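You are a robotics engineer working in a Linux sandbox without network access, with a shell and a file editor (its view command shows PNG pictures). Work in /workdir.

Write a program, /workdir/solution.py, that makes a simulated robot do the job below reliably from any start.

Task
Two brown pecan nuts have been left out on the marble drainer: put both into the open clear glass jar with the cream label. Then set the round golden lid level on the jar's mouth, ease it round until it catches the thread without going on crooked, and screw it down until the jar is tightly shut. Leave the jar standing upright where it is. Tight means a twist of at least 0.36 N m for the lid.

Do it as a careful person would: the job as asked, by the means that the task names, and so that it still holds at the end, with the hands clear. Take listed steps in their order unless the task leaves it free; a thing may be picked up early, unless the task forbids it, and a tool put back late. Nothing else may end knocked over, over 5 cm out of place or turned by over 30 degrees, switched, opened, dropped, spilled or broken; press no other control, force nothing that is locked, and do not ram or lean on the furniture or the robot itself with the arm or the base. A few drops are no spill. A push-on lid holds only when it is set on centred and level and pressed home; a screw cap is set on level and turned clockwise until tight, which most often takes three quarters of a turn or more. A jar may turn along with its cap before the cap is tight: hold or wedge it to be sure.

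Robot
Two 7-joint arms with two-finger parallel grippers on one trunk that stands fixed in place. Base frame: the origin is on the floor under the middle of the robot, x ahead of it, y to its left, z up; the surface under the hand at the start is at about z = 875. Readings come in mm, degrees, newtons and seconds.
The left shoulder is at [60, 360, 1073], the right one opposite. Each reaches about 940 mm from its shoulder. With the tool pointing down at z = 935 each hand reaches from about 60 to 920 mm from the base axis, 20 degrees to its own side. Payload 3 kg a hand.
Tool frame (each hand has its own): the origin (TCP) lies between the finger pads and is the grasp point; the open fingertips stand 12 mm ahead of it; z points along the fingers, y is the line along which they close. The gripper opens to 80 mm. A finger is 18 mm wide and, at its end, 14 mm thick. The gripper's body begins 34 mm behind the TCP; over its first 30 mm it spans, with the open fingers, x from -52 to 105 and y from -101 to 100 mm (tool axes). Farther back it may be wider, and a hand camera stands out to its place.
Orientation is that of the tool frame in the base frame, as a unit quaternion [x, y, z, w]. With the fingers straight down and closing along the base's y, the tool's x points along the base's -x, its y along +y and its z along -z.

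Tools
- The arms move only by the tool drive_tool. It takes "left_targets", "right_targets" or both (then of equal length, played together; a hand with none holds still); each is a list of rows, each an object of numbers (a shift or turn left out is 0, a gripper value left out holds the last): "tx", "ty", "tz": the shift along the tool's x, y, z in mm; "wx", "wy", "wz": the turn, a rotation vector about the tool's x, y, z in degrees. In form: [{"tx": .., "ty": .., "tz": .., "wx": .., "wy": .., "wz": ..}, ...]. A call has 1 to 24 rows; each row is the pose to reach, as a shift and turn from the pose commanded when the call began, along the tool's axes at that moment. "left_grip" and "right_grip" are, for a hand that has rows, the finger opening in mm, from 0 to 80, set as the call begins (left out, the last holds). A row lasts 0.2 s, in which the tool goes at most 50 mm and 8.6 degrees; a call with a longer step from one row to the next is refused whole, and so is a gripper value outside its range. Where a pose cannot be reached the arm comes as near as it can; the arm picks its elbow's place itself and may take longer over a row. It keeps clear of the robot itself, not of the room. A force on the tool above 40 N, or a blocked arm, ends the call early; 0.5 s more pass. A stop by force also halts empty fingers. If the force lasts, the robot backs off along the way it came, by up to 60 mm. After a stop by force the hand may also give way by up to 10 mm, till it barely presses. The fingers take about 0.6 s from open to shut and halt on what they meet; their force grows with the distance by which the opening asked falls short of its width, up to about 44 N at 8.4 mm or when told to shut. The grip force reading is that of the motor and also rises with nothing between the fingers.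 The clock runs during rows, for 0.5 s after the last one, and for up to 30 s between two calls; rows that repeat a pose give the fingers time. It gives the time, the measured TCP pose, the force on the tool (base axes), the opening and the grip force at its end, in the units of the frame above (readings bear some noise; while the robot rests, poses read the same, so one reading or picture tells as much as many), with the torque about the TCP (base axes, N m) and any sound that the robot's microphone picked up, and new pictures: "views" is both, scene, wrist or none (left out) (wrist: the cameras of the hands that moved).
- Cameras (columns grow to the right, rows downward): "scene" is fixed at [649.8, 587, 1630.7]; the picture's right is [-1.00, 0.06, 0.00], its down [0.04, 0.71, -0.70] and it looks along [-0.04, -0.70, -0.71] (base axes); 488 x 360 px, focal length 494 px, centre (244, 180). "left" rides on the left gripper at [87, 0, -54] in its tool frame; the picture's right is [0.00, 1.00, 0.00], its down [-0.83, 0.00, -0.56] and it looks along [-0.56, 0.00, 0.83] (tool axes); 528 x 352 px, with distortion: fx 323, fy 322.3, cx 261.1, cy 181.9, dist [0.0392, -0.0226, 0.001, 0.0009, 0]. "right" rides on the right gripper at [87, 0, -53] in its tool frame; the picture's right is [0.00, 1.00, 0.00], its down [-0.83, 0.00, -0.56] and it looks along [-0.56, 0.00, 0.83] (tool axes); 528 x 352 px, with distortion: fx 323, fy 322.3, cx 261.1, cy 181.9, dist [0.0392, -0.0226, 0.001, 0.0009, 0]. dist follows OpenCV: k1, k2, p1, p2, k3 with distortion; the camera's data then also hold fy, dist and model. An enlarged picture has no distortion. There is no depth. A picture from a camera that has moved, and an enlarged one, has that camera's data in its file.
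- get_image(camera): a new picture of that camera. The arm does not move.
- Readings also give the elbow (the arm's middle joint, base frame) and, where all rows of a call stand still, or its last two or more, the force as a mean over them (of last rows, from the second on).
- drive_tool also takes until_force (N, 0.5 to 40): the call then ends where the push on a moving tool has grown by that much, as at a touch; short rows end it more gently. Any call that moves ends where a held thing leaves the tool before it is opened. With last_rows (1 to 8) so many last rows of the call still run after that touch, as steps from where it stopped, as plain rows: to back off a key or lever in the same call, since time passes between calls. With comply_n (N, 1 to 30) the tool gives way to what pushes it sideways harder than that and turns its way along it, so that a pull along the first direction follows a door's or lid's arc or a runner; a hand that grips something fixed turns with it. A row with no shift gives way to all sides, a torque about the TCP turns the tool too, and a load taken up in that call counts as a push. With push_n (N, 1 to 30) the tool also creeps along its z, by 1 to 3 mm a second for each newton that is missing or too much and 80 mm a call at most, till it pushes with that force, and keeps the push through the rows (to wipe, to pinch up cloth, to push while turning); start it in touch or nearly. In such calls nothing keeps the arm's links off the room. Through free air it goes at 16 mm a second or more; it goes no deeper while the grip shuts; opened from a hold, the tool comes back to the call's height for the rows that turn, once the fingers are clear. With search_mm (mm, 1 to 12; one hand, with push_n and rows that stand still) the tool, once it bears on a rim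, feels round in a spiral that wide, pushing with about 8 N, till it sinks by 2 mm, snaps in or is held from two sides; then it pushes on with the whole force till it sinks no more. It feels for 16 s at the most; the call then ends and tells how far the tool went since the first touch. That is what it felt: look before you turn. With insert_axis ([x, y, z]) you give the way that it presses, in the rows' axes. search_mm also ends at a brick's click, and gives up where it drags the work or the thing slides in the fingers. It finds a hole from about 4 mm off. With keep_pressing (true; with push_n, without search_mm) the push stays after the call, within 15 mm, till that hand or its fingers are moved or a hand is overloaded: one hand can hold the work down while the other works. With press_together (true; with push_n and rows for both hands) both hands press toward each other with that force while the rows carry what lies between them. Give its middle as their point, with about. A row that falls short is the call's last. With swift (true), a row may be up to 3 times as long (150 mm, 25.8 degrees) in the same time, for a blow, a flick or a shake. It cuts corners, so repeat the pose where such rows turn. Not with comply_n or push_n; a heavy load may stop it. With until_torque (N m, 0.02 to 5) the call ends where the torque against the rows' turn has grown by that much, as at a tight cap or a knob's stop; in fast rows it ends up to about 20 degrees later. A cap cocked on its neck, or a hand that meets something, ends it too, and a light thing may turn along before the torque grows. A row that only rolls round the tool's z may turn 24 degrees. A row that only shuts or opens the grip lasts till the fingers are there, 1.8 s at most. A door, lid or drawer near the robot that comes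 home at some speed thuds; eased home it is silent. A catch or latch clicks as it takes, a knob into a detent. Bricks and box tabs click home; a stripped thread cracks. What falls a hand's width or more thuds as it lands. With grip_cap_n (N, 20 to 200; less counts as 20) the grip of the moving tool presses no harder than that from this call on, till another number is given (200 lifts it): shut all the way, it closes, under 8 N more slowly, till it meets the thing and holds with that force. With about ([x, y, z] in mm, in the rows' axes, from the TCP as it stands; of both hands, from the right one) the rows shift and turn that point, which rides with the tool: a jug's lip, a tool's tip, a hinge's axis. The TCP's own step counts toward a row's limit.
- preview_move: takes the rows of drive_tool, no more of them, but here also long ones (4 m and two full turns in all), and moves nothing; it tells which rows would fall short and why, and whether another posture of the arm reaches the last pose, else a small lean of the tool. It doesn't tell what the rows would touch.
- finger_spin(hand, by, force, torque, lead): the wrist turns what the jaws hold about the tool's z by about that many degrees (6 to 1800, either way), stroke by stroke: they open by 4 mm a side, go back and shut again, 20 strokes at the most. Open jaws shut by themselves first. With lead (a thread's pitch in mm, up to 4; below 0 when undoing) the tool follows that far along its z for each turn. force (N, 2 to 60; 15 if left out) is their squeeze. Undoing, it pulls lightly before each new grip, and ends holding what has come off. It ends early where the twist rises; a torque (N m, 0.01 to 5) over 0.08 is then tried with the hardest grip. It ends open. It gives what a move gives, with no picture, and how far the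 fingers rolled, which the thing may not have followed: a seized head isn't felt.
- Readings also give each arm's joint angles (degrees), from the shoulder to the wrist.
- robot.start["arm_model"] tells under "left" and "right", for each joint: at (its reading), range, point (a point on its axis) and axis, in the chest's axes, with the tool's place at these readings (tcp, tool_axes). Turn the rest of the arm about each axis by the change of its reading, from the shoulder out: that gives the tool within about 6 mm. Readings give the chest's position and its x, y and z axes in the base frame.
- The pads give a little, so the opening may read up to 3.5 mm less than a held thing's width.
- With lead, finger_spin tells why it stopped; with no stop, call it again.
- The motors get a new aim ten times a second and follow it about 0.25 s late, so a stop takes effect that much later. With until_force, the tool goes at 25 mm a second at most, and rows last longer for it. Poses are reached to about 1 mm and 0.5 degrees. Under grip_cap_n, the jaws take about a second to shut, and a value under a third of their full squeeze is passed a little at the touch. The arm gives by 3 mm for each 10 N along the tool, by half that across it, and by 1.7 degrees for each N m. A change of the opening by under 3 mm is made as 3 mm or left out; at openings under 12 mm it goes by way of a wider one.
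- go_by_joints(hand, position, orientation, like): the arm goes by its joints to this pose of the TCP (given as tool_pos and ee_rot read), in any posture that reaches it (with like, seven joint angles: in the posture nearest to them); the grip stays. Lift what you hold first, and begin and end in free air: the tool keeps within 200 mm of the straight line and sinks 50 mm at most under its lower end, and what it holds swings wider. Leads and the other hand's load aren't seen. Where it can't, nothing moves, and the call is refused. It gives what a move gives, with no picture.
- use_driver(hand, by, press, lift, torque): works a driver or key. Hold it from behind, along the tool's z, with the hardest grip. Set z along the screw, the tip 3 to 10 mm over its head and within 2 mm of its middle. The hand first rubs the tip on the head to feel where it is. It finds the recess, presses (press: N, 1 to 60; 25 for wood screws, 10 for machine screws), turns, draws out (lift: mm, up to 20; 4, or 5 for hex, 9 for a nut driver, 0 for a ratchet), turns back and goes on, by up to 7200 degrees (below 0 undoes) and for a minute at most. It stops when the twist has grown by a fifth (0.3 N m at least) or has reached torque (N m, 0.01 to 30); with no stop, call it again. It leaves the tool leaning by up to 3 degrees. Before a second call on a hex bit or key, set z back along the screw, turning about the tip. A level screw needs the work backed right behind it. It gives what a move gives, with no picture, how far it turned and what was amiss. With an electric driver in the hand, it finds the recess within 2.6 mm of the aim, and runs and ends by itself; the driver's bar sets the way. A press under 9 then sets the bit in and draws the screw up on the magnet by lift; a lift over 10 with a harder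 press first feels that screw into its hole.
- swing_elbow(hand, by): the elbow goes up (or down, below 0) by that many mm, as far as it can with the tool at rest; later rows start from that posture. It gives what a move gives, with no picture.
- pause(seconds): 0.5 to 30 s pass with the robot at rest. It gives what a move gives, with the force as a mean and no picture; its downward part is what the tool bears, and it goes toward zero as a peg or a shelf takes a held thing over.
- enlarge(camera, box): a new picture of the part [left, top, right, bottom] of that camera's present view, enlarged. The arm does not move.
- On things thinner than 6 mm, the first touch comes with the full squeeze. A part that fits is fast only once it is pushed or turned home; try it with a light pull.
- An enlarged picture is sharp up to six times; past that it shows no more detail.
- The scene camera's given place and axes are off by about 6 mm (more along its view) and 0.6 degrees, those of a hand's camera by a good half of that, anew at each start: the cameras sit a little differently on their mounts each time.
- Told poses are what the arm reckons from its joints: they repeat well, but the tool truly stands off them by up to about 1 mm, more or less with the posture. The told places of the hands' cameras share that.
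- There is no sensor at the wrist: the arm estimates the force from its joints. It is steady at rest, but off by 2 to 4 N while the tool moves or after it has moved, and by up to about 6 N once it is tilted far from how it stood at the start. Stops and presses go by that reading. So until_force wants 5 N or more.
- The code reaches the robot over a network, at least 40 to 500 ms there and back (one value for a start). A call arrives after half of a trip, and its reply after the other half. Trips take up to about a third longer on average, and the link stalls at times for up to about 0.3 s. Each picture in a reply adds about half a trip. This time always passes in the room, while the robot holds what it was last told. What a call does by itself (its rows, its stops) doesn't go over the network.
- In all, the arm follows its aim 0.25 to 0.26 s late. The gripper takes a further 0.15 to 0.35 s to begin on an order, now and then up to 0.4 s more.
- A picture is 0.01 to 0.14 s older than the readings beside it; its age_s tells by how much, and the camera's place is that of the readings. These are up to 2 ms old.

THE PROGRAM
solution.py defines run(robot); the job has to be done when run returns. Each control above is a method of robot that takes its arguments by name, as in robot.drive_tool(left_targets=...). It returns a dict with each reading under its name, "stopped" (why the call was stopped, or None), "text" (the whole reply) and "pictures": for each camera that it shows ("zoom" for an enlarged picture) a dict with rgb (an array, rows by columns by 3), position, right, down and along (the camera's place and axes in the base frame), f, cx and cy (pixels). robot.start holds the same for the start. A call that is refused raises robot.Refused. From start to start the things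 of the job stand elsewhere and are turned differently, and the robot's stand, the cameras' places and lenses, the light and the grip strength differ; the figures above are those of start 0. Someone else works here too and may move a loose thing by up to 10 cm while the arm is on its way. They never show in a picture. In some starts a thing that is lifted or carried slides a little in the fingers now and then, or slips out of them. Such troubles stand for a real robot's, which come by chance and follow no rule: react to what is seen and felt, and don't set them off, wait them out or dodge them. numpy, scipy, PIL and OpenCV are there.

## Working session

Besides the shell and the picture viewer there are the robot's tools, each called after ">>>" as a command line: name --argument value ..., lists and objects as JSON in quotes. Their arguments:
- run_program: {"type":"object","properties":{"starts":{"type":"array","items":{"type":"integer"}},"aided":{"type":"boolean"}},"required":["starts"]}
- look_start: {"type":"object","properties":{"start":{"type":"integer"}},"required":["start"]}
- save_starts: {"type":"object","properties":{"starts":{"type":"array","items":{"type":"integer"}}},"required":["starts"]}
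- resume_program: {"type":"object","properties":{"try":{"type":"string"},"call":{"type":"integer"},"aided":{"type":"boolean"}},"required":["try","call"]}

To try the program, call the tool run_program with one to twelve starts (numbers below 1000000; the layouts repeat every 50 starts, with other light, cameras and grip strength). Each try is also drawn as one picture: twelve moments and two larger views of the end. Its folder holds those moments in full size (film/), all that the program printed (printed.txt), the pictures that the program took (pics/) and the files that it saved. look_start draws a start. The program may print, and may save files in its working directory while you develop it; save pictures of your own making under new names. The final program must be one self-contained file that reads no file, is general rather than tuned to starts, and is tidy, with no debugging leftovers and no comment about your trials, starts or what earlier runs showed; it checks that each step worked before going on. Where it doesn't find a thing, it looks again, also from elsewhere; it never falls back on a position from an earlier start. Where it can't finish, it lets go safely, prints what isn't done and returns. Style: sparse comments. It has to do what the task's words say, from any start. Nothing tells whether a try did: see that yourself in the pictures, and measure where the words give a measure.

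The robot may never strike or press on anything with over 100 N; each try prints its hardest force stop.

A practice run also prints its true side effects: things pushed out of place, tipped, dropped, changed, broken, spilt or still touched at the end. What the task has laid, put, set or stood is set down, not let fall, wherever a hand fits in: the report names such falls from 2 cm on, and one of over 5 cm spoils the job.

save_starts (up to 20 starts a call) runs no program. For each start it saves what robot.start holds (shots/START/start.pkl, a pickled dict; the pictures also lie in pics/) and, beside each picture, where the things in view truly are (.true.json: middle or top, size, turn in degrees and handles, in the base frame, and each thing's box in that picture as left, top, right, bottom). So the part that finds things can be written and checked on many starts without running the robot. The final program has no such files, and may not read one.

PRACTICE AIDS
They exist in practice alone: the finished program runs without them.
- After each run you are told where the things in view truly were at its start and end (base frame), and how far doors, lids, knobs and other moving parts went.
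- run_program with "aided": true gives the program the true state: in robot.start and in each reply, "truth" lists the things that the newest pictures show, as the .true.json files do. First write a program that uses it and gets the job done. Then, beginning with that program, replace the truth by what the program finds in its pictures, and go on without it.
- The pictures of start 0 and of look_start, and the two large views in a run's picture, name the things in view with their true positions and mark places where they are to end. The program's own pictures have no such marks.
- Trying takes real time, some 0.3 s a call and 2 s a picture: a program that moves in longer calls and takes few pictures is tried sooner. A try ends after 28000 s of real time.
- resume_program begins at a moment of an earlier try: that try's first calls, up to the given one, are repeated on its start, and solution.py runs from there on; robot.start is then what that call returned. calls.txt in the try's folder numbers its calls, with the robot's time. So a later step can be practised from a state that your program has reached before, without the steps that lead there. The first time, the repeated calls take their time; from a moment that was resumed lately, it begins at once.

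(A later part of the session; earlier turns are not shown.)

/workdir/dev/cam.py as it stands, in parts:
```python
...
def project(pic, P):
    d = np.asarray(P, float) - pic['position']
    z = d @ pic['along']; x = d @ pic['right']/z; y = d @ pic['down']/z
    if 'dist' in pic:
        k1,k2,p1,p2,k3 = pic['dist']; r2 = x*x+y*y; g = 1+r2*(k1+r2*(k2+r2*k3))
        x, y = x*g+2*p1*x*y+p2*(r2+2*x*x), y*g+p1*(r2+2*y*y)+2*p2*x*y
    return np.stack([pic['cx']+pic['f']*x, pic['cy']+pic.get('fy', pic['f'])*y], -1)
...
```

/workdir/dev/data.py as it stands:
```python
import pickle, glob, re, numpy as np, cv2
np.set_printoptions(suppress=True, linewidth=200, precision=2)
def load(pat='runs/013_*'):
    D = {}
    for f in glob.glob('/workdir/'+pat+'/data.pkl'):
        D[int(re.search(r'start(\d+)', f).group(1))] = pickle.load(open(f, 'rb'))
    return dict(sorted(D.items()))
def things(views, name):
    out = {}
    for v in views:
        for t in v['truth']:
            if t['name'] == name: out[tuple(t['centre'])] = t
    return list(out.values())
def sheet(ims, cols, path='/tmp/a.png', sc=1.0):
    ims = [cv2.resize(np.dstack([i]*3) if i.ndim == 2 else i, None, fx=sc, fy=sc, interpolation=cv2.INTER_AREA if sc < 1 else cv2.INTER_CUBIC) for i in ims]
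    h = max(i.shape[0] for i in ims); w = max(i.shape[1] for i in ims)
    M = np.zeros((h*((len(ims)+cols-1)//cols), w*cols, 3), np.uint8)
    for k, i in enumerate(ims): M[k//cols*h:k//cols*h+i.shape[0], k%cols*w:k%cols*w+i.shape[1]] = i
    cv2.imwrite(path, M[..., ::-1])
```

View /tmp/a.png

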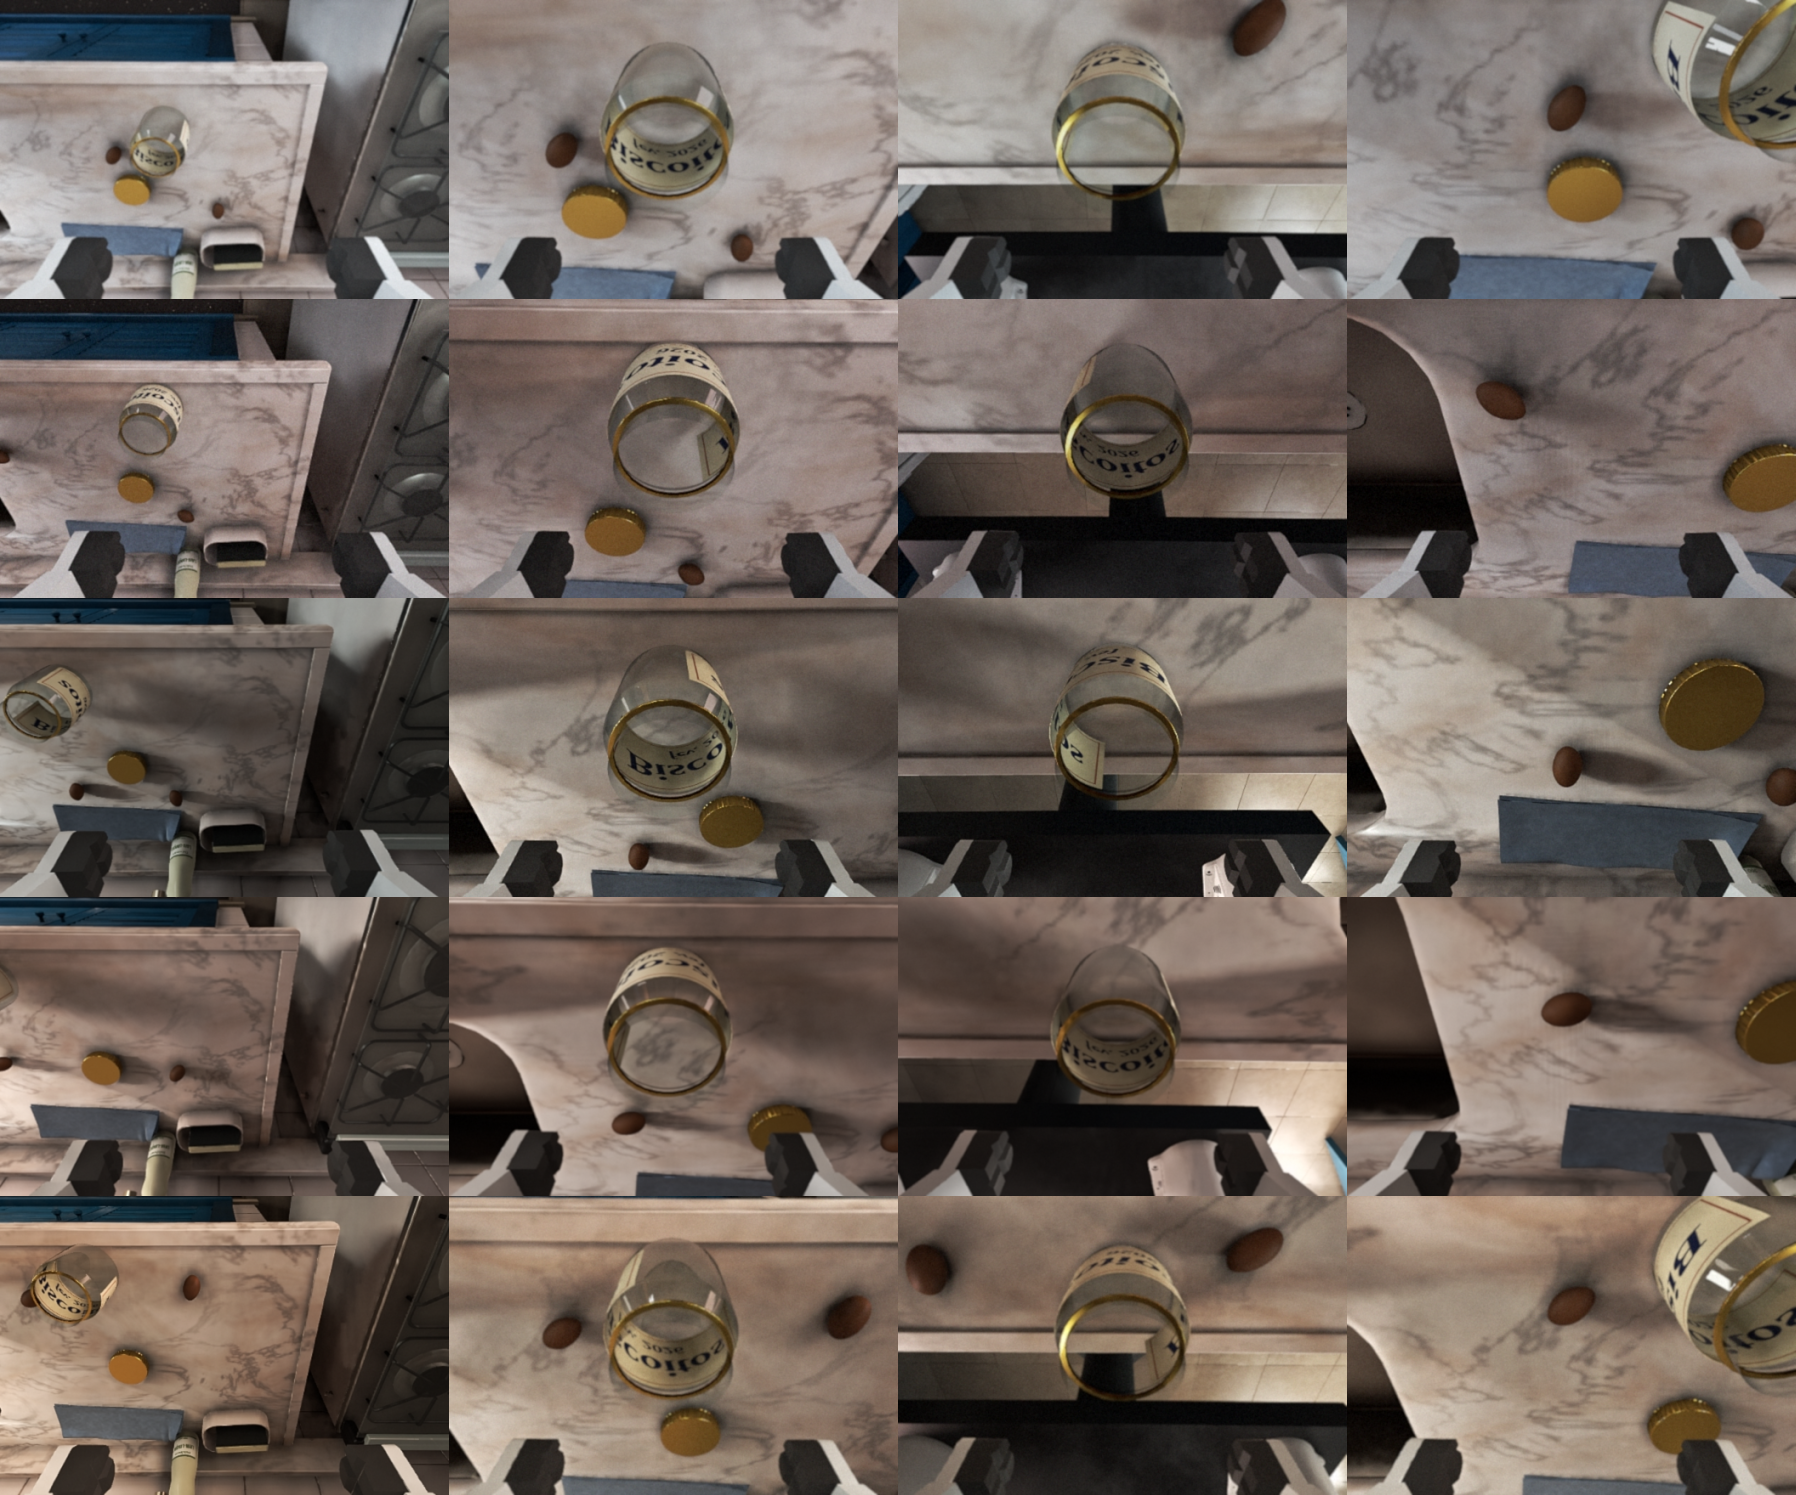

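```bash
cd /workdir; python3 - <<'E'
import sys; sys.path.insert(0,'/workdir/dev')
from data import *; from cam import *
D=load()
def chroma(pic):
    im=cv2.GaussianBlur(pic['rgb'].astype(np.float32),(0,0),0.8)
    L=np.log(im+6)
    g=np.mgrid[480:760:8,-200:200:8].reshape(2,-1).T
    uv=project(pic,np.c_[g,np.full(len(g),875)])
    ok=(uv[:,0]>0)&(uv[:,0]<527)&(uv[:,1]>0)&(uv[:,1]<270)&((np.c_[g,np.full(len(g),875)]-pic['position'])@pic['along']>0)
    S=L[uv[ok,1].astype(int),uv[ok,0].astype(int)]
    F=lambda L:np.stack([L[...,0]-L[...,1],L[...,1]-L[...,2],L[...,1]],-1)
    m=np.median(F(S),0)
    return F(L)-m,m
ims=[]
for s,V in D.items():
    row=[]
    for v in V[:2]+V[7:]:
        C,m=chroma(v['pic'])
        for n in ('pecan nut','lid','blue sink cloth'):
            for t in things(V,n):
                u=project(v['pic'],t['centre']).astype(int)
                if 5<u[0]<523 and 5<u[1]<275: row.append((n[0],C[u[1]-2:u[1]+3,u[0]-2:u[0]+3].mean((0,1))))
    print(s,m,*[f"{k}: {np.min([c for n,c in row if n==k],0)}..{np.max([c for n,c in row if n==k],0)}" for k in 'plb' if any(n==k for n,c in row)])
    if s in (0,4,6,15,19):
        for k in (0,5):
            C,m=chroma(V[k]['pic'])
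            ims+=[np.clip(C[...,0]*400+60,0,255).astype(np.uint8),np.clip(C[...,1]*200+60,0,255).astype(np.uint8)]
sheet(ims,4,sc=0.7)
E
```

```text
0 [0.07 0.03 4.89] p: [ 0.29  0.26 -1.27]..[ 0.38  0.34 -0.98] l: [ 0.21  0.68 -0.33]..[ 0.26  0.73 -0.2 ]
1 [0.15 0.09 4.83] p: [ 0.29  0.27 -1.03]..[ 0.38  0.34 -0.79] l: [ 0.23  0.63 -0.29]..[ 0.26  0.67 -0.14] b: [-0.2  -0.2  -0.31]..[-0.19 -0.19 -0.3 ]
2 [0.21 0.14 5.  ] p: [ 0.26  0.24 -1.21]..[ 0.38  0.33 -0.77] l: [ 0.18  0.67 -0.52]..[ 0.25  0.69 -0.16] b: [-0.21 -0.19 -0.47]..[-0.19 -0.17 -0.45]
3 [0.2  0.11 4.57] p: [ 0.3   0.25 -1.11]..[ 0.33  0.29 -0.76] l: [ 0.2   0.65 -0.32]..[ 0.25  0.67 -0.29] b: [-0.2  -0.19 -0.39]..[-0.19 -0.18 -0.32]
4 [0.13 0.04 4.74] p: [ 0.31  0.26 -1.07]..[ 0.34  0.29 -0.87] l: [ 0.21  0.65 -0.39]..[ 0.24  0.7  -0.31]
6 [0.09 0.08 4.67] p: [ 0.25  0.18 -1.48]..[ 0.44  0.4  -0.72] l: [ 0.19  0.69 -0.7 ]..[ 0.21  0.7  -0.23] b: [-0.21 -0.18 -0.4 ]..[-0.2  -0.18 -0.4 ]
8 [0.22 0.12 4.87] p: [ 0.32  0.29 -1.38]..[ 0.44  0.38 -1.02] l: [ 0.21  0.72 -0.57]..[ 0.24  0.72 -0.07] b: [-0.17 -0.2  -0.54]..[-0.16 -0.19 -0.52]
10 [0.18 0.18 4.83] p: [ 0.12  0.16 -1.15]..[ 0.35  0.59 -0.57] l: [ 0.26  0.62 -0.45]..[ 0.27  0.65 -0.28]
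11 [0.13 0.15 4.78] p: [ 0.3   0.22 -1.14]..[ 0.37  0.3  -0.51] l: [ 0.11  0.64 -0.33]..[0.22 0.7  0.07] b: [-0.22 -0.22 -0.16]..[-0.21 -0.21 -0.14]
15 [0.17 0.09 4.49] p: [ 0.24  0.22 -1.09]..[ 0.36  0.35 -0.74] l: [ 0.17  0.66 -0.35]..[ 0.22  0.73 -0.04] b: [-0.21 -0.18 -0.31]..[-0.2  -0.16 -0.27]
17 [0.13 0.08 5.24] p: [ 0.27  0.19 -1.01]..[ 0.39  0.3  -0.8 ] l: [ 0.16  0.66 -0.36]..[ 0.26  0.71 -0.1 ]
19 [0.16 0.14 4.68] p: [ 0.22  0.25 -1.37]..[ 0.37  0.51 -0.67] l: [ 0.18  0.64 -0.49]..[ 0.25  0.69 -0.24] b: [-0.21 -0.2  -0.34]..[-0.2 -0.2 -0.3]
```

View /tmp/a.png

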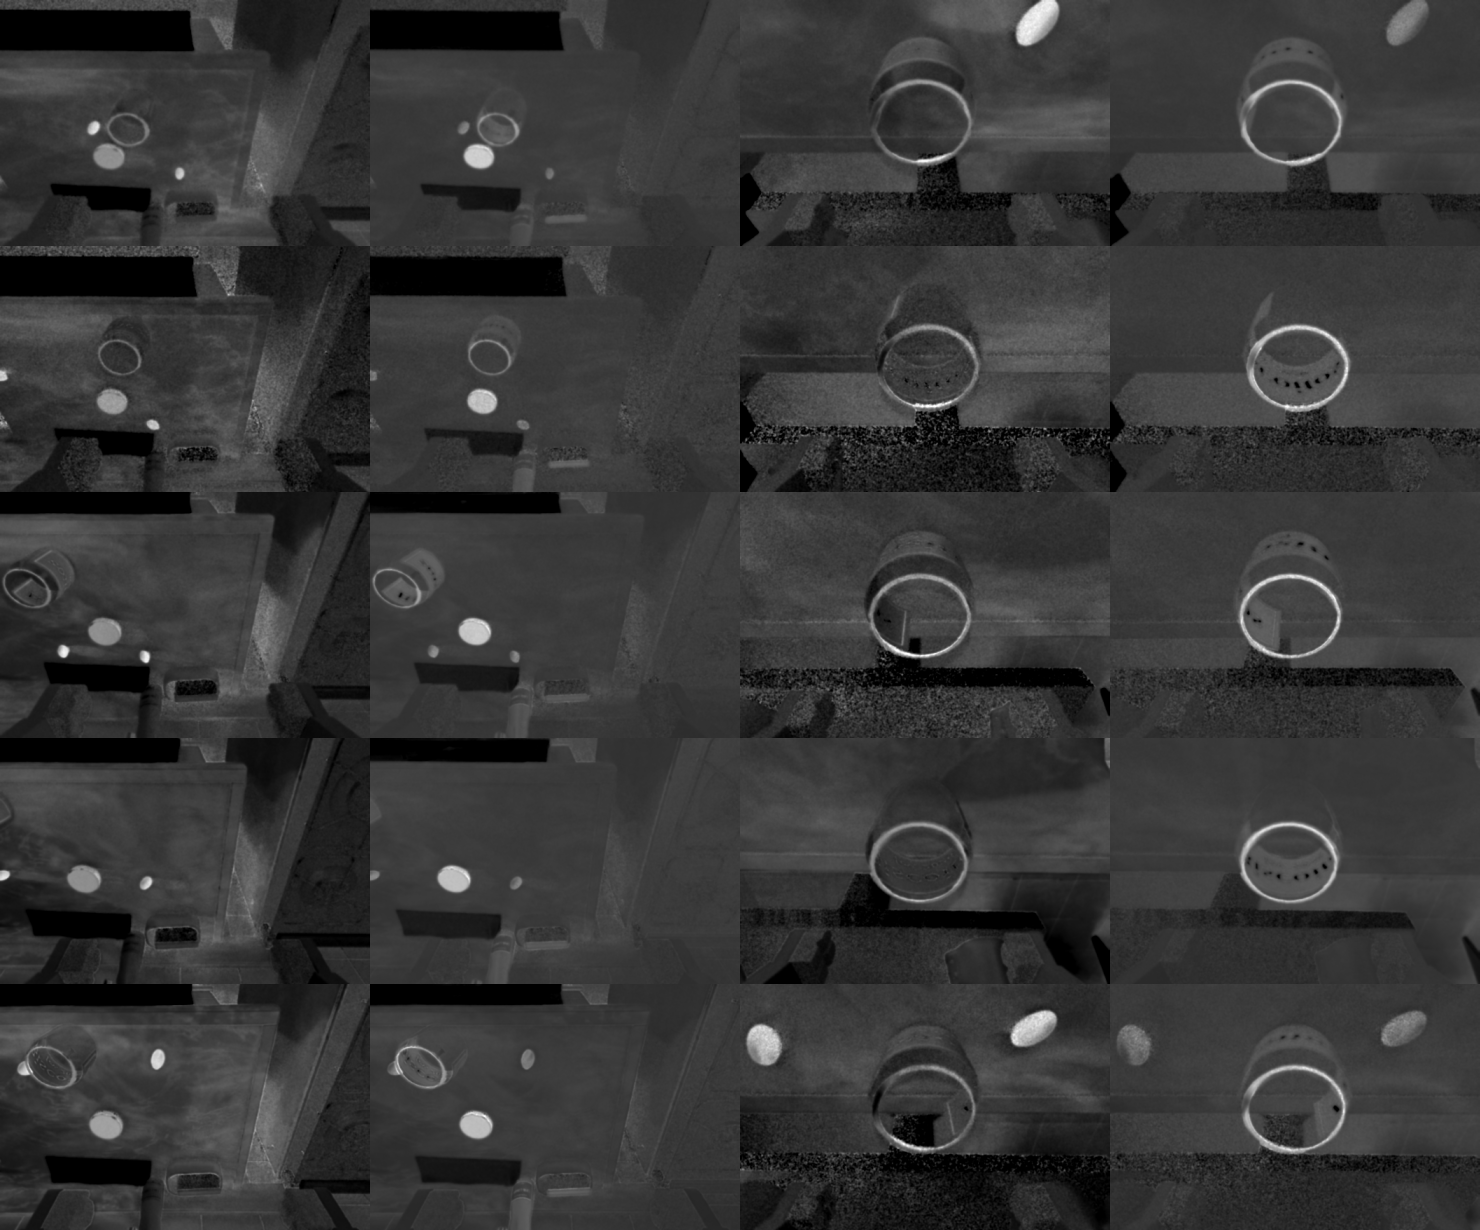

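```bash
cd /workdir; ls; ls dev; ls runs | head -60; cat dev/base.py; cat dev/cam.py; cat dev/data.py
```

```text
dev
pics
runs
shots
show_truth.py
solution.py
start0
base.py
cam.py
collect.py
data.py
e1.py
e2.py
e3.py
e4.py
e5.py
e6.py
e7.py
e8.py
e9.py
kin.py
last.sh
mont.py
002_start1
003_start5
004_start5
005_start5
006_start5
007_start5
008_start5
009_start5
010_start5
011_start5
012_start5
013_start0
013_start1
013_start10
013_start11
013_start15
013_start17
013_start19
013_start2
013_start3
013_start4
013_start6
013_start8
import numpy as np, cv2, pickle
np.set_printoptions(suppress=True)
from scipy.spatial.transform import Rotation as Rot

DOWN = np.diag([-1.0, 1.0, -1.0])
def rz(a): return Rot.from_euler('z', a, degrees=True).as_matrix()
def ry(a): return Rot.from_euler('y', a, degrees=True).as_matrix()
def rx(a): return Rot.from_euler('x', a, degrees=True).as_matrix()

class Bot:
    def __init__(s, robot):
        s.robot = robot; s.last = robot.start; s.n = 0
    def pose(s, h):
        return np.array(s.last[h+'_tool_pos'], float), Rot.from_quat(s.last[h+'_ee_rot']).as_matrix()
    def call(s, name, **kw):
        r = getattr(s.robot, name)(**kw)
        if 'left_tool_pos' in r: s.last = r
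        return r
    def rows(s, h, p, R, step=45, turn=8):
        p0, R0 = s.pose(h)
        d = R0.T @ (np.asarray(p, float) - p0)
        w = Rot.from_matrix(R0.T @ R).as_rotvec(degrees=True)
        n = max(1, int(np.ceil(max(np.linalg.norm(d)/step, np.linalg.norm(w)/turn))))
        return [dict(zip(('tx','ty','tz','wx','wy','wz'), map(float, np.r_[d, w]*k/n))) for k in range(1, n+1)]
    def move(s, h, p, R=None, grip=None, step=45, turn=8, **kw):
        if R is None: R = s.pose(h)[1]
        while True:
            rows = s.rows(h, p, R, step, turn)
            a = {h+'_targets': rows[:24]}
            if grip is not None: a[h+'_grip'] = grip
            r = s.call('drive_tool', **a, **kw)
            if r['stopped'] or len(rows) <= 24: return r
    def grip(s, h, w, **kw):
        return s.call('drive_tool', **{h+'_targets': [{}], h+'_grip': w}, **kw)
    def show(s, tag, h):
        r = s.last
        print(tag, 't', r['time'], 'pos', r[h+'_tool_pos'], 'rot', np.round(Rot.from_matrix(s.pose(h)[1]@DOWN.T).as_rotvec(degrees=True),2), 'F', r[h+'_force'], 'T', r[h+'_wrist_torque'], 'w', r[h+'_grip_width'], r[h+'_finger_force'], 'J', r[h+'_joint angles'], 'stop', r['stopped'])
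def truth(r, name):
    out = []
    def walk(x):
        if isinstance(x, dict):
            if x.get('name') == name: out.append(x)
            else:
                for v in x.values(): walk(v)
        elif isinstance(x, list):
            for v in x: walk(v)
    walk(r.get('truth'))
    return out
def notes(r):
    return [l for l in r['text'].split('\n') if not l.startswith(('left_', 'right_', 'chest', 'time', 'left joints', 'right joints'))]
def tr(r):
    return [(n[:3], t['centre'], t['yaw'], t['tilt']) for n in ('lid', 'biscuit jar') for t in truth(r, n)]
def brief(b, tag, h):
    r = b.last
    print(tag, 't', r['time'], r[h+'_tool_pos'], 'rot', np.round(Rot.from_matrix(b.pose(h)[1]@DOWN.T).as_euler('xyz', degrees=True),1), 'F', r[h+'_force'], 'T', r[h+'_wrist_torque'], 'w', r[h+'_grip_width'], r[h+'_finger_force'], tr(r), [n[:90] for n in notes(r)])
def short(b, tag, h):
    r = b.last
    l = truth(r, 'lid'); j = truth(r, 'biscuit jar')
    e = Rot.from_matrix(b.pose(h)[1]@DOWN.T).as_euler('xyz', degrees=True)
    print(tag, r[h+'_tool_pos'], 'yaw %.1f' % e[2], 'F', r[h+'_force'], 'Tz', r[h+'_wrist_torque'][2], 'w', r[h+'_grip_width'],
          'lid', [(t['centre'][2], t['yaw'], t['tilt']) for t in l], 'jar', [(t['centre'][:2], t['yaw'], t['tilt']) for t in j], [n[:100] for n in notes(r)])
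SIDE = np.array([[0,0,1.],[0,-1,0],[1,0,0]])
def quat(R): return [float(v) for v in Rot.from_matrix(R).as_quat()]
def slog(b, tag, h='right', g='left'):
    r = b.last
    l = truth(r, 'lid')[0]; j = truth(r, 'biscuit jar')[0]
    R = b.pose(h)[1]; yaw = np.degrees(np.arctan2(-R[1,0], -R[0,0])) % 360
    print(tag, r[h+'_tool_pos'], 'y%.0f' % yaw, 'F', r[h+'_force'], 'T', r[h+'_wrist_torque'], 'gT', r[g+'_wrist_torque'][2], 
          'lid', l['centre'], l['tilt'], 'rel', (l['yaw']-j['yaw']) % 360, 'jt', j['tilt'], [n[:60] for n in notes(r)])
import numpy as np, cv2
def project(pic, P):
    d = np.asarray(P, float) - pic['position']
    z = d @ pic['along']; x = d @ pic['right']/z; y = d @ pic['down']/z
    if 'dist' in pic:
        k1,k2,p1,p2,k3 = pic['dist']; r2 = x*x+y*y; g = 1+r2*(k1+r2*(k2+r2*k3))
        x, y = x*g+2*p1*x*y+p2*(r2+2*x*x), y*g+p1*(r2+2*y*y)+2*p2*x*y
    return np.stack([pic['cx']+pic['f']*x, pic['cy']+pic.get('fy', pic['f'])*y], -1)
def ray(pic, uv):
    uv = np.asarray(uv, float)
    K = np.array([[pic['f'],0,pic['cx']],[0,pic.get('fy',pic['f']),pic['cy']],[0,0,1]])
    n = cv2.undistortPoints(uv.reshape(-1,1,2), K, np.asarray(pic.get('dist', np.zeros(5)),float)).reshape(uv.shape)
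    return n[...,:1]*pic['right']+n[...,1:]*pic['down']+pic['along']
import pickle, glob, re, numpy as np, cv2
np.set_printoptions(suppress=True, linewidth=200, precision=2)
def load(pat='runs/013_*'):
    D = {}
    for f in glob.glob('/workdir/'+pat+'/data.pkl'):
        D[int(re.search(r'start(\d+)', f).group(1))] = pickle.load(open(f, 'rb'))
    return dict(sorted(D.items()))
def things(views, name):
    out = {}
    for v in views:
        for t in v['truth']:
            if t['name'] == name: out[tuple(t['centre'])] = t
    return list(out.values())
def sheet(ims, cols, path='/tmp/a.png', sc=1.0):
    ims = [cv2.resize(np.dstack([i]*3) if i.ndim == 2 else i, None, fx=sc, fy=sc, interpolation=cv2.INTER_AREA if sc < 1 else cv2.INTER_CUBIC) for i in ims]
    h = max(i.shape[0] for i in ims); w = max(i.shape[1] for i in ims)
    M = np.zeros((h*((len(ims)+cols-1)//cols), w*cols, 3), np.uint8)
    for k, i in enumerate(ims): M[k//cols*h:k//cols*h+i.shape[0], k%cols*w:k%cols*w+i.shape[1]] = i
    cv2.imwrite(path, M[..., ::-1])
```

```bash
cd /workdir; cat dev/collect.py; cat dev/kin.py; cat dev/last.sh; cat dev/mont.py; nproc; free -g; python3 -c "import cv2, scipy, numpy; print(cv2.__version__, scipy.__version__, numpy.__version__)"
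```

```text
def run(robot):
    b = Bot(robot); out = []
    rng = np.random.default_rng(int(abs(robot.start['left_tool_pos'][0])*10))
    T = {}
    def snap(tag, h):
        b.call('pause', seconds=0.5)
        r = robot.get_image(camera=h)
        for n in ('lid', 'biscuit jar', 'blue sink cloth'):
            if truth(r, n): T[n] = truth(r, n)[0]
        out.append(dict(tag=tag, hand=h, pic=r['pictures'][h], pose=b.pose(h), truth=r['truth']))
    def go(h, p, yaw, y0):
        n = int(abs(yaw-y0)//100)+1; p0 = b.pose(h)[0]
        for k in range(1, n+1): b.move(h, p0+(np.array(p)-p0)*k/n, rz(y0+(yaw-y0)*k/n)@DOWN)
        return yaw
    b.move('left', [430, 150, 1230], DOWN); b.move('right', [430, -150, 1230], DOWN)
    snap('survey', 'left'); snap('survey', 'right')
    J = np.array(T['biscuit jar']['centre'])
    h, g, s = ('left', 'right', -1) if J[1] > 0 else ('right', 'left', 1)
    b.move(g, [330, 400*s, 1200], DOWN)
    y = go(h, [J[0], J[1], 1130], 0, 0); snap('ring', h)
    for yaw in (0, 90, 180):
        y = go(h, [J[0], J[1], 1040], yaw*s, y); snap('ring', h)
    L = np.array(T['lid']['centre']) if 'lid' in T else np.array([650, -20, 0])
    y = go(h, [L[0]-30, L[1], 1030], 180*s, y); snap('lid', h)
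    y = go(h, [L[0]-60, L[1], 1030], 0, y)
    for n in truth(robot.start, 'pecan nut'):
        N = n['centre']
        y = go(h, [min(N[0], L[0]), N[1], 1020], 0, y); snap('nut', h)
    pickle.dump(out, open('data.pkl', 'wb'))
import numpy as np, pickle
from scipy.spatial.transform import Rotation as Rot
from scipy.optimize import least_squares
np.set_printoptions(suppress=True, linewidth=200)
st = pickle.load(open('/workdir/shots/0/start.pkl','rb'))
def fk(h, q):
    m = st['arm_model'][h]; R = np.eye(3); t = np.zeros(3); pts = []
    for a, p, q0, qi in zip(m['axis'], m['point'], m['at'], q):
        p = np.array(p); pts.append(R@p+t)
        Q = Rot.from_rotvec(np.array(a)/np.linalg.norm(a)*np.radians(qi-q0)).as_matrix()
        t = t + R@(p-Q@p); R = R@Q
    c = np.array([0,0,1073.])
    return R@np.array(m['tcp'])+t+c, R@np.array(m['tool_axes']).T, np.array(pts)+c
def ik(h, p, R, q0):
    lo, hi = np.array(st['arm_model'][h]['range']).T
    def f(q):
        a, B, _ = fk(h, q)
        return np.r_[a-p, 200*Rot.from_matrix(B@R.T).as_rotvec(), 0.3*((q-(lo+hi)/2)/(hi-lo)*2)**3, 0.002*(q-q0)]
    s = least_squares(f, np.clip(q0, lo+1, hi-1), bounds=(lo, hi))
    return s.x, np.linalg.norm(s.fun[:6])
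def side(psi):
    z = np.array([np.cos(np.radians(psi)), np.sin(np.radians(psi)), 0]); x = np.array([0,0,1.])
    return np.c_[x, np.cross(z, x), z]
if __name__ == '__main__':
    rng = np.random.default_rng(0)
    for psi in (0, -30, -60, -90):
      for J in ([440,-150],[440,150],[520,0],[600,-150],[600,150]):
        R = side(psi); p = np.r_[J, 938]-12*R[:,2]
        sols = []
        for q0 in ([20,0,20,130,100,70,-100],[20,0,20,130,-100,70,60],[20,0,20,130,0,-10,0],[20,0,20,130,100,70,60],[20,0,20,130,-100,70,-100]):
            q, e = ik('left', p, R, np.array(q0,float))
            if e < 0.5 and not any(np.abs(q-s).max()<25 for s in sols): sols.append(q)
        for q in sols:
            P = fk('left', q)[2]
            print(psi, J, q.round(), 'elbow', P[3].round(), 'wrist', P[4].round())
#!/bin/bash
d=$(ls -d /workdir/runs/* | tail -${1:-1} | head -1); echo $d; cut -c1-${2:-300} $d/printed.txt
import sys
from PIL import Image
out=sys.argv[1]; cols=int(sys.argv[2]); sc=float(sys.argv[3]); fs=sys.argv[4:]
ims=[Image.open(f).convert('RGB') for f in fs]
w=int(max(i.size[0] for i in ims)*sc); h=int(max(i.size[1] for i in ims)*sc)
M=Image.new('RGB',(w*cols,h*((len(ims)+cols-1)//cols)))
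for k,i in enumerate(ims): M.paste(i.resize((int(i.size[0]*sc),int(i.size[1]*sc)),Image.LANCZOS),((k%cols)*w,(k//cols)*h))
M.save(out)
2
               total        used        free      shared  buff/cache   available
Mem:               3           0           3           0           0           3
Swap:              0           0           0
4.12.0 1.16.1 2.3.5
```

View /workdir/start0/pics/000_scene.png

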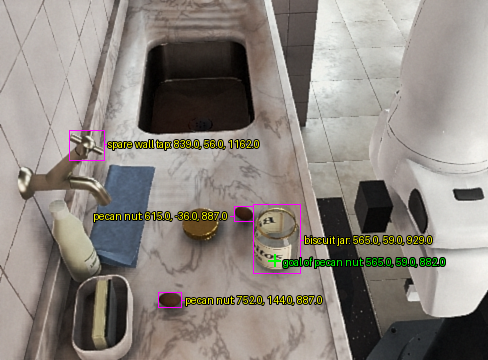

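```bash
cd /workdir; cat > /tmp/v.py <<'E'
import sys; sys.path.insert(0,'dev')
from data import *
D=load()
sheet([v['pic']['rgb'] for v in D[0]], 3, '/tmp/a.png', 1.0)
for v in D[0]: print(v['tag'], v['hand'], v['pose'][0], [(t['name'],t['centre']) for t in v['truth'] if t['name'] in('lid','biscuit jar','pecan nut')])
print(D[0][0]['truth'])
E
python3 /tmp/v.py
```

```text
survey left [ 429.7  150.5 1229.4] [('pecan nut', [615.0, -36.0, 887.0]), ('biscuit jar', [565.0, 59.0, 929.0]), ('pecan nut', [752.0, 144.0, 887.0])]
survey right [ 429.8 -150.1 1230.2] [('pecan nut', [615.0, -36.0, 887.0]), ('biscuit jar', [565.0, 59.0, 929.0]), ('pecan nut', [752.0, 144.0, 887.0])]
ring left [ 565.2   58.7 1130.4] [('pecan nut', [615.0, -36.0, 887.0]), ('biscuit jar', [565.0, 59.0, 929.0]), ('pecan nut', [752.0, 144.0, 887.0]), ('lid', [700.0, -20.0, 882.0])]
ring left [ 564.8   59.7 1040.1] [('pecan nut', [615.0, -36.0, 887.0]), ('biscuit jar', [565.0, 59.0, 929.0]), ('pecan nut', [752.0, 144.0, 887.0]), ('lid', [700.0, -20.0, 882.0])]
ring left [ 565.    58.8 1040.2] [('pecan nut', [615.0, -36.0, 887.0]), ('biscuit jar', [565.0, 59.0, 929.0]), ('pecan nut', [752.0, 144.0, 887.0]), ('lid', [700.0, -20.0, 882.0])]
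ring left [ 564.8   58.9 1040.2] [('pecan nut', [615.0, -36.0, 887.0]), ('biscuit jar', [565.0, 59.0, 929.0]), ('pecan nut', [752.0, 144.0, 887.0]), ('lid', [700.0, -20.0, 882.0])]
lid left [ 670.5  -20.5 1029.1] [('pecan nut', [615.0, -36.0, 887.0]), ('biscuit jar', [565.0, 59.0, 929.0]), ('pecan nut', [752.0, 144.0, 887.0]), ('lid', [700.0, -20.0, 882.0])]
nut left [ 615.1  -35.9 1020. ] [('pecan nut', [615.0, -36.0, 887.0]), ('biscuit jar', [565.0, 59.0, 929.0]), ('pecan nut', [752.0, 144.0, 887.0]), ('lid', [700.0, -20.0, 882.0])]
nut left [ 700.   144.1 1019.7] [('pecan nut', [615.0, -36.0, 887.0]), ('biscuit jar', [565.0, 59.0, 929.0]), ('pecan nut', [752.0, 144.0, 887.0]), ('lid', [700.0, -20.0, 882.0])]
[{'name': 'pecan nut', 'centre': [615.0, -36.0, 887.0], 'size': [40.0, 22.0, 25.0], 'yaw': 151.0, 'tilt': 0, 'foot_top_z': [875.0, 900.0]}, {'name': 'biscuit jar', 'centre': [565.0, 59.0, 929.0], 'size': [80.0, 80.0, 108.0], 'yaw': 92.0, 'tilt': 0, 'foot_top_z': [875.0, 983.0]}, {'name': 'pecan nut', 'centre': [752.0, 144.0, 887.0], 'size': [40.0, 22.0, 25.0], 'yaw': -4.0, 'tilt': 0, 'foot_top_z': [875.0, 900.0]}, {'name': 'spare wall tap', 'centre': [839.0, 56.0, 1162.0], 'handles': [[838.0, 56.0, 1163.0]], 'moves': 'turns', 'axis': [-0.67, 0.08, 0.74], 'pivot': [849.0, 55.0, 1151.0], 'now': 0.0, 'shut_open': [0.0, 120.0]}]
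```

View /tmp/a.png

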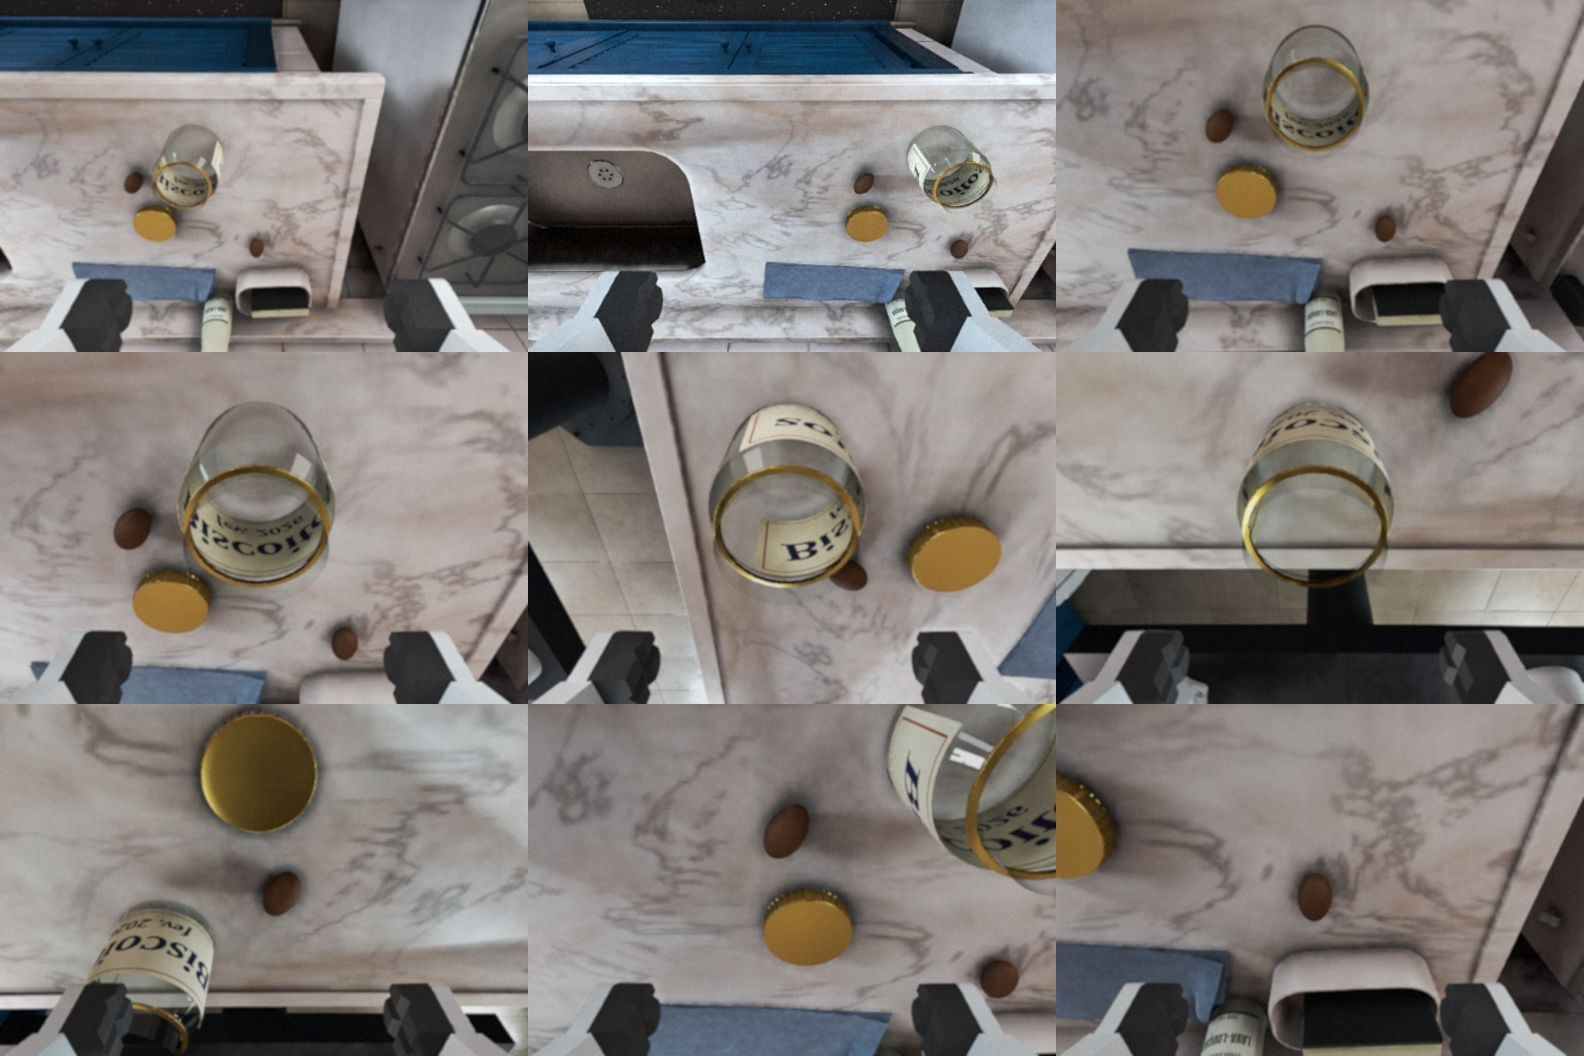

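```bash
mkdir -p /workdir/src && cd /workdir && cat > src/a_head.py <<'E'
"""Put two pecan nuts into the glass jar, then set its lid on and screw it tight."""
from dataclasses import dataclass, replace

import cv2
import numpy as np
from scipy.ndimage import gaussian_filter1d, map_coordinates
from scipy.optimize import least_squares
from scipy.spatial.transform import Rotation

# Lengths are in mm and angles in degrees.
TABLE_Z = 875.0
JAR_R, JAR_H = 39.5, 108.0
RING_R, RING_H = 32.2, 93.0
LID_R, LID_H = 34.0, 15.0
NUT_AXES = np.array([20.0, 11.0, 12.5])
COUNTER = ((360.0, 900.0), (-480.0, 480.0))

UP = np.array([0.0, 0.0, 1.0])


def turn(*vector):
    return Rotation.from_rotvec(vector, degrees=True).as_matrix()


def unit(vectors):
    return vectors / np.linalg.norm(vectors, axis=-1, keepdims=True)


def circle(count):
    angles = np.linspace(0, 2 * np.pi, count, endpoint=False)
    return np.stack([np.cos(angles), np.sin(angles), 0 * angles], axis=1)


def flat_distance(a, b):
    return float(np.hypot(a[0] - b[0], a[1] - b[1]))
E
cat > src/b_see.py <<'E'


# ---------------------------------------------------------------- pictures

class View:
    """A hand camera's picture, with colour maps measured against the marble."""

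    def __init__(self, picture, mount):
        self.told_position = np.array(picture["position"], float)
        self.told_axes = np.array([picture[k] for k in ("right", "down", "along")], float).T
        self.focal = np.array([picture["f"], picture.get("fy", picture["f"])], float)
        self.middle = np.array([picture["cx"], picture["cy"]], float)
        self.dist = np.array(picture.get("dist", np.zeros(5)), float)
        self.correct(mount)
        log = np.log(cv2.GaussianBlur(picture["rgb"].astype(np.float32), (0, 0), 0.8) + 6)
        maps = [log[..., 0] - log[..., 1], log[..., 1] - log[..., 2], log.mean(axis=2)]
        marble = self.project(plane(((480, 760), (-200, 200)), TABLE_Z, 5))
        marble = marble[self.shows(marble)]
        self.red, self.gold, self.light = (
            m - np.median(sample(m, marble) if len(marble) > 200 else m) for m in maps)

    def correct(self, mount):
        self.position = self.told_position + self.told_axes @ mount[:3]
        self.axes = self.told_axes @ turn(*mount[3:])

    def project(self, points):
        local = (points - self.position) @ self.axes
        depth = np.maximum(local[..., 2], 1e-3)
        x, y = (np.clip(local[..., i] / depth, -1.3, 1.3) for i in (0, 1))
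        k1, k2, p1, p2, k3 = self.dist
        r2 = x * x + y * y
        gain = 1 + r2 * (k1 + r2 * (k2 + r2 * k3))
        bent = [x * gain + 2 * p1 * x * y + p2 * (r2 + 2 * x * x),
                y * gain + 2 * p2 * x * y + p1 * (r2 + 2 * y * y)]
        return np.stack(bent, axis=-1) * self.focal + self.middle

    def scale(self, points):
        return self.focal[0] / np.maximum((points - self.position) @ self.axes[:, 2], 20)

    def shows(self, pixels):
        rows, columns = 2 * self.middle[::-1] if not hasattr(self, "red") else self.red.shape
        x, y = pixels[..., 0], pixels[..., 1]
        return (x >= 0) & (x <= columns - 1) & (y >= 0) & (y <= rows - 1)

    def from_above(self, image, points):
        pixels = self.project(points).astype(np.float32)
        return cv2.remap(image.astype(np.float32), pixels, None, cv2.INTER_LINEAR)


def plane(area, z, step):
    x, y = np.meshgrid(np.arange(*area[0], step), np.arange(*area[1], step), indexing="ij")
    return np.stack([x, y, np.full(x.shape, z)], axis=-1).astype(float)


def sample(image, pixels):
    return map_coordinates(image, [pixels[..., 1], pixels[..., 0]], order=1, mode="nearest")
E
cat > /tmp/v.py <<'E'
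import sys; sys.path.insert(0,'dev')
from data import *
exec(open('src/a_head.py').read()+open('src/b_see.py').read())
D=load()
ims=[]
for s in (1,4,10,17):
  for k in (0,3,7):
    v=View(D[s][k]['pic'],np.zeros(6))
    ims+= [np.hstack([D[s][k]['pic']['rgb']])]
    ims+= [np.clip(np.dstack([v.red*500+40, v.gold*300+40, 128+v.light*60]),0,255).astype(np.uint8)]
sheet(ims,6,'/tmp/a.png',0.62)
E
python3 /tmp/v.py
```

```text
(no output)
```

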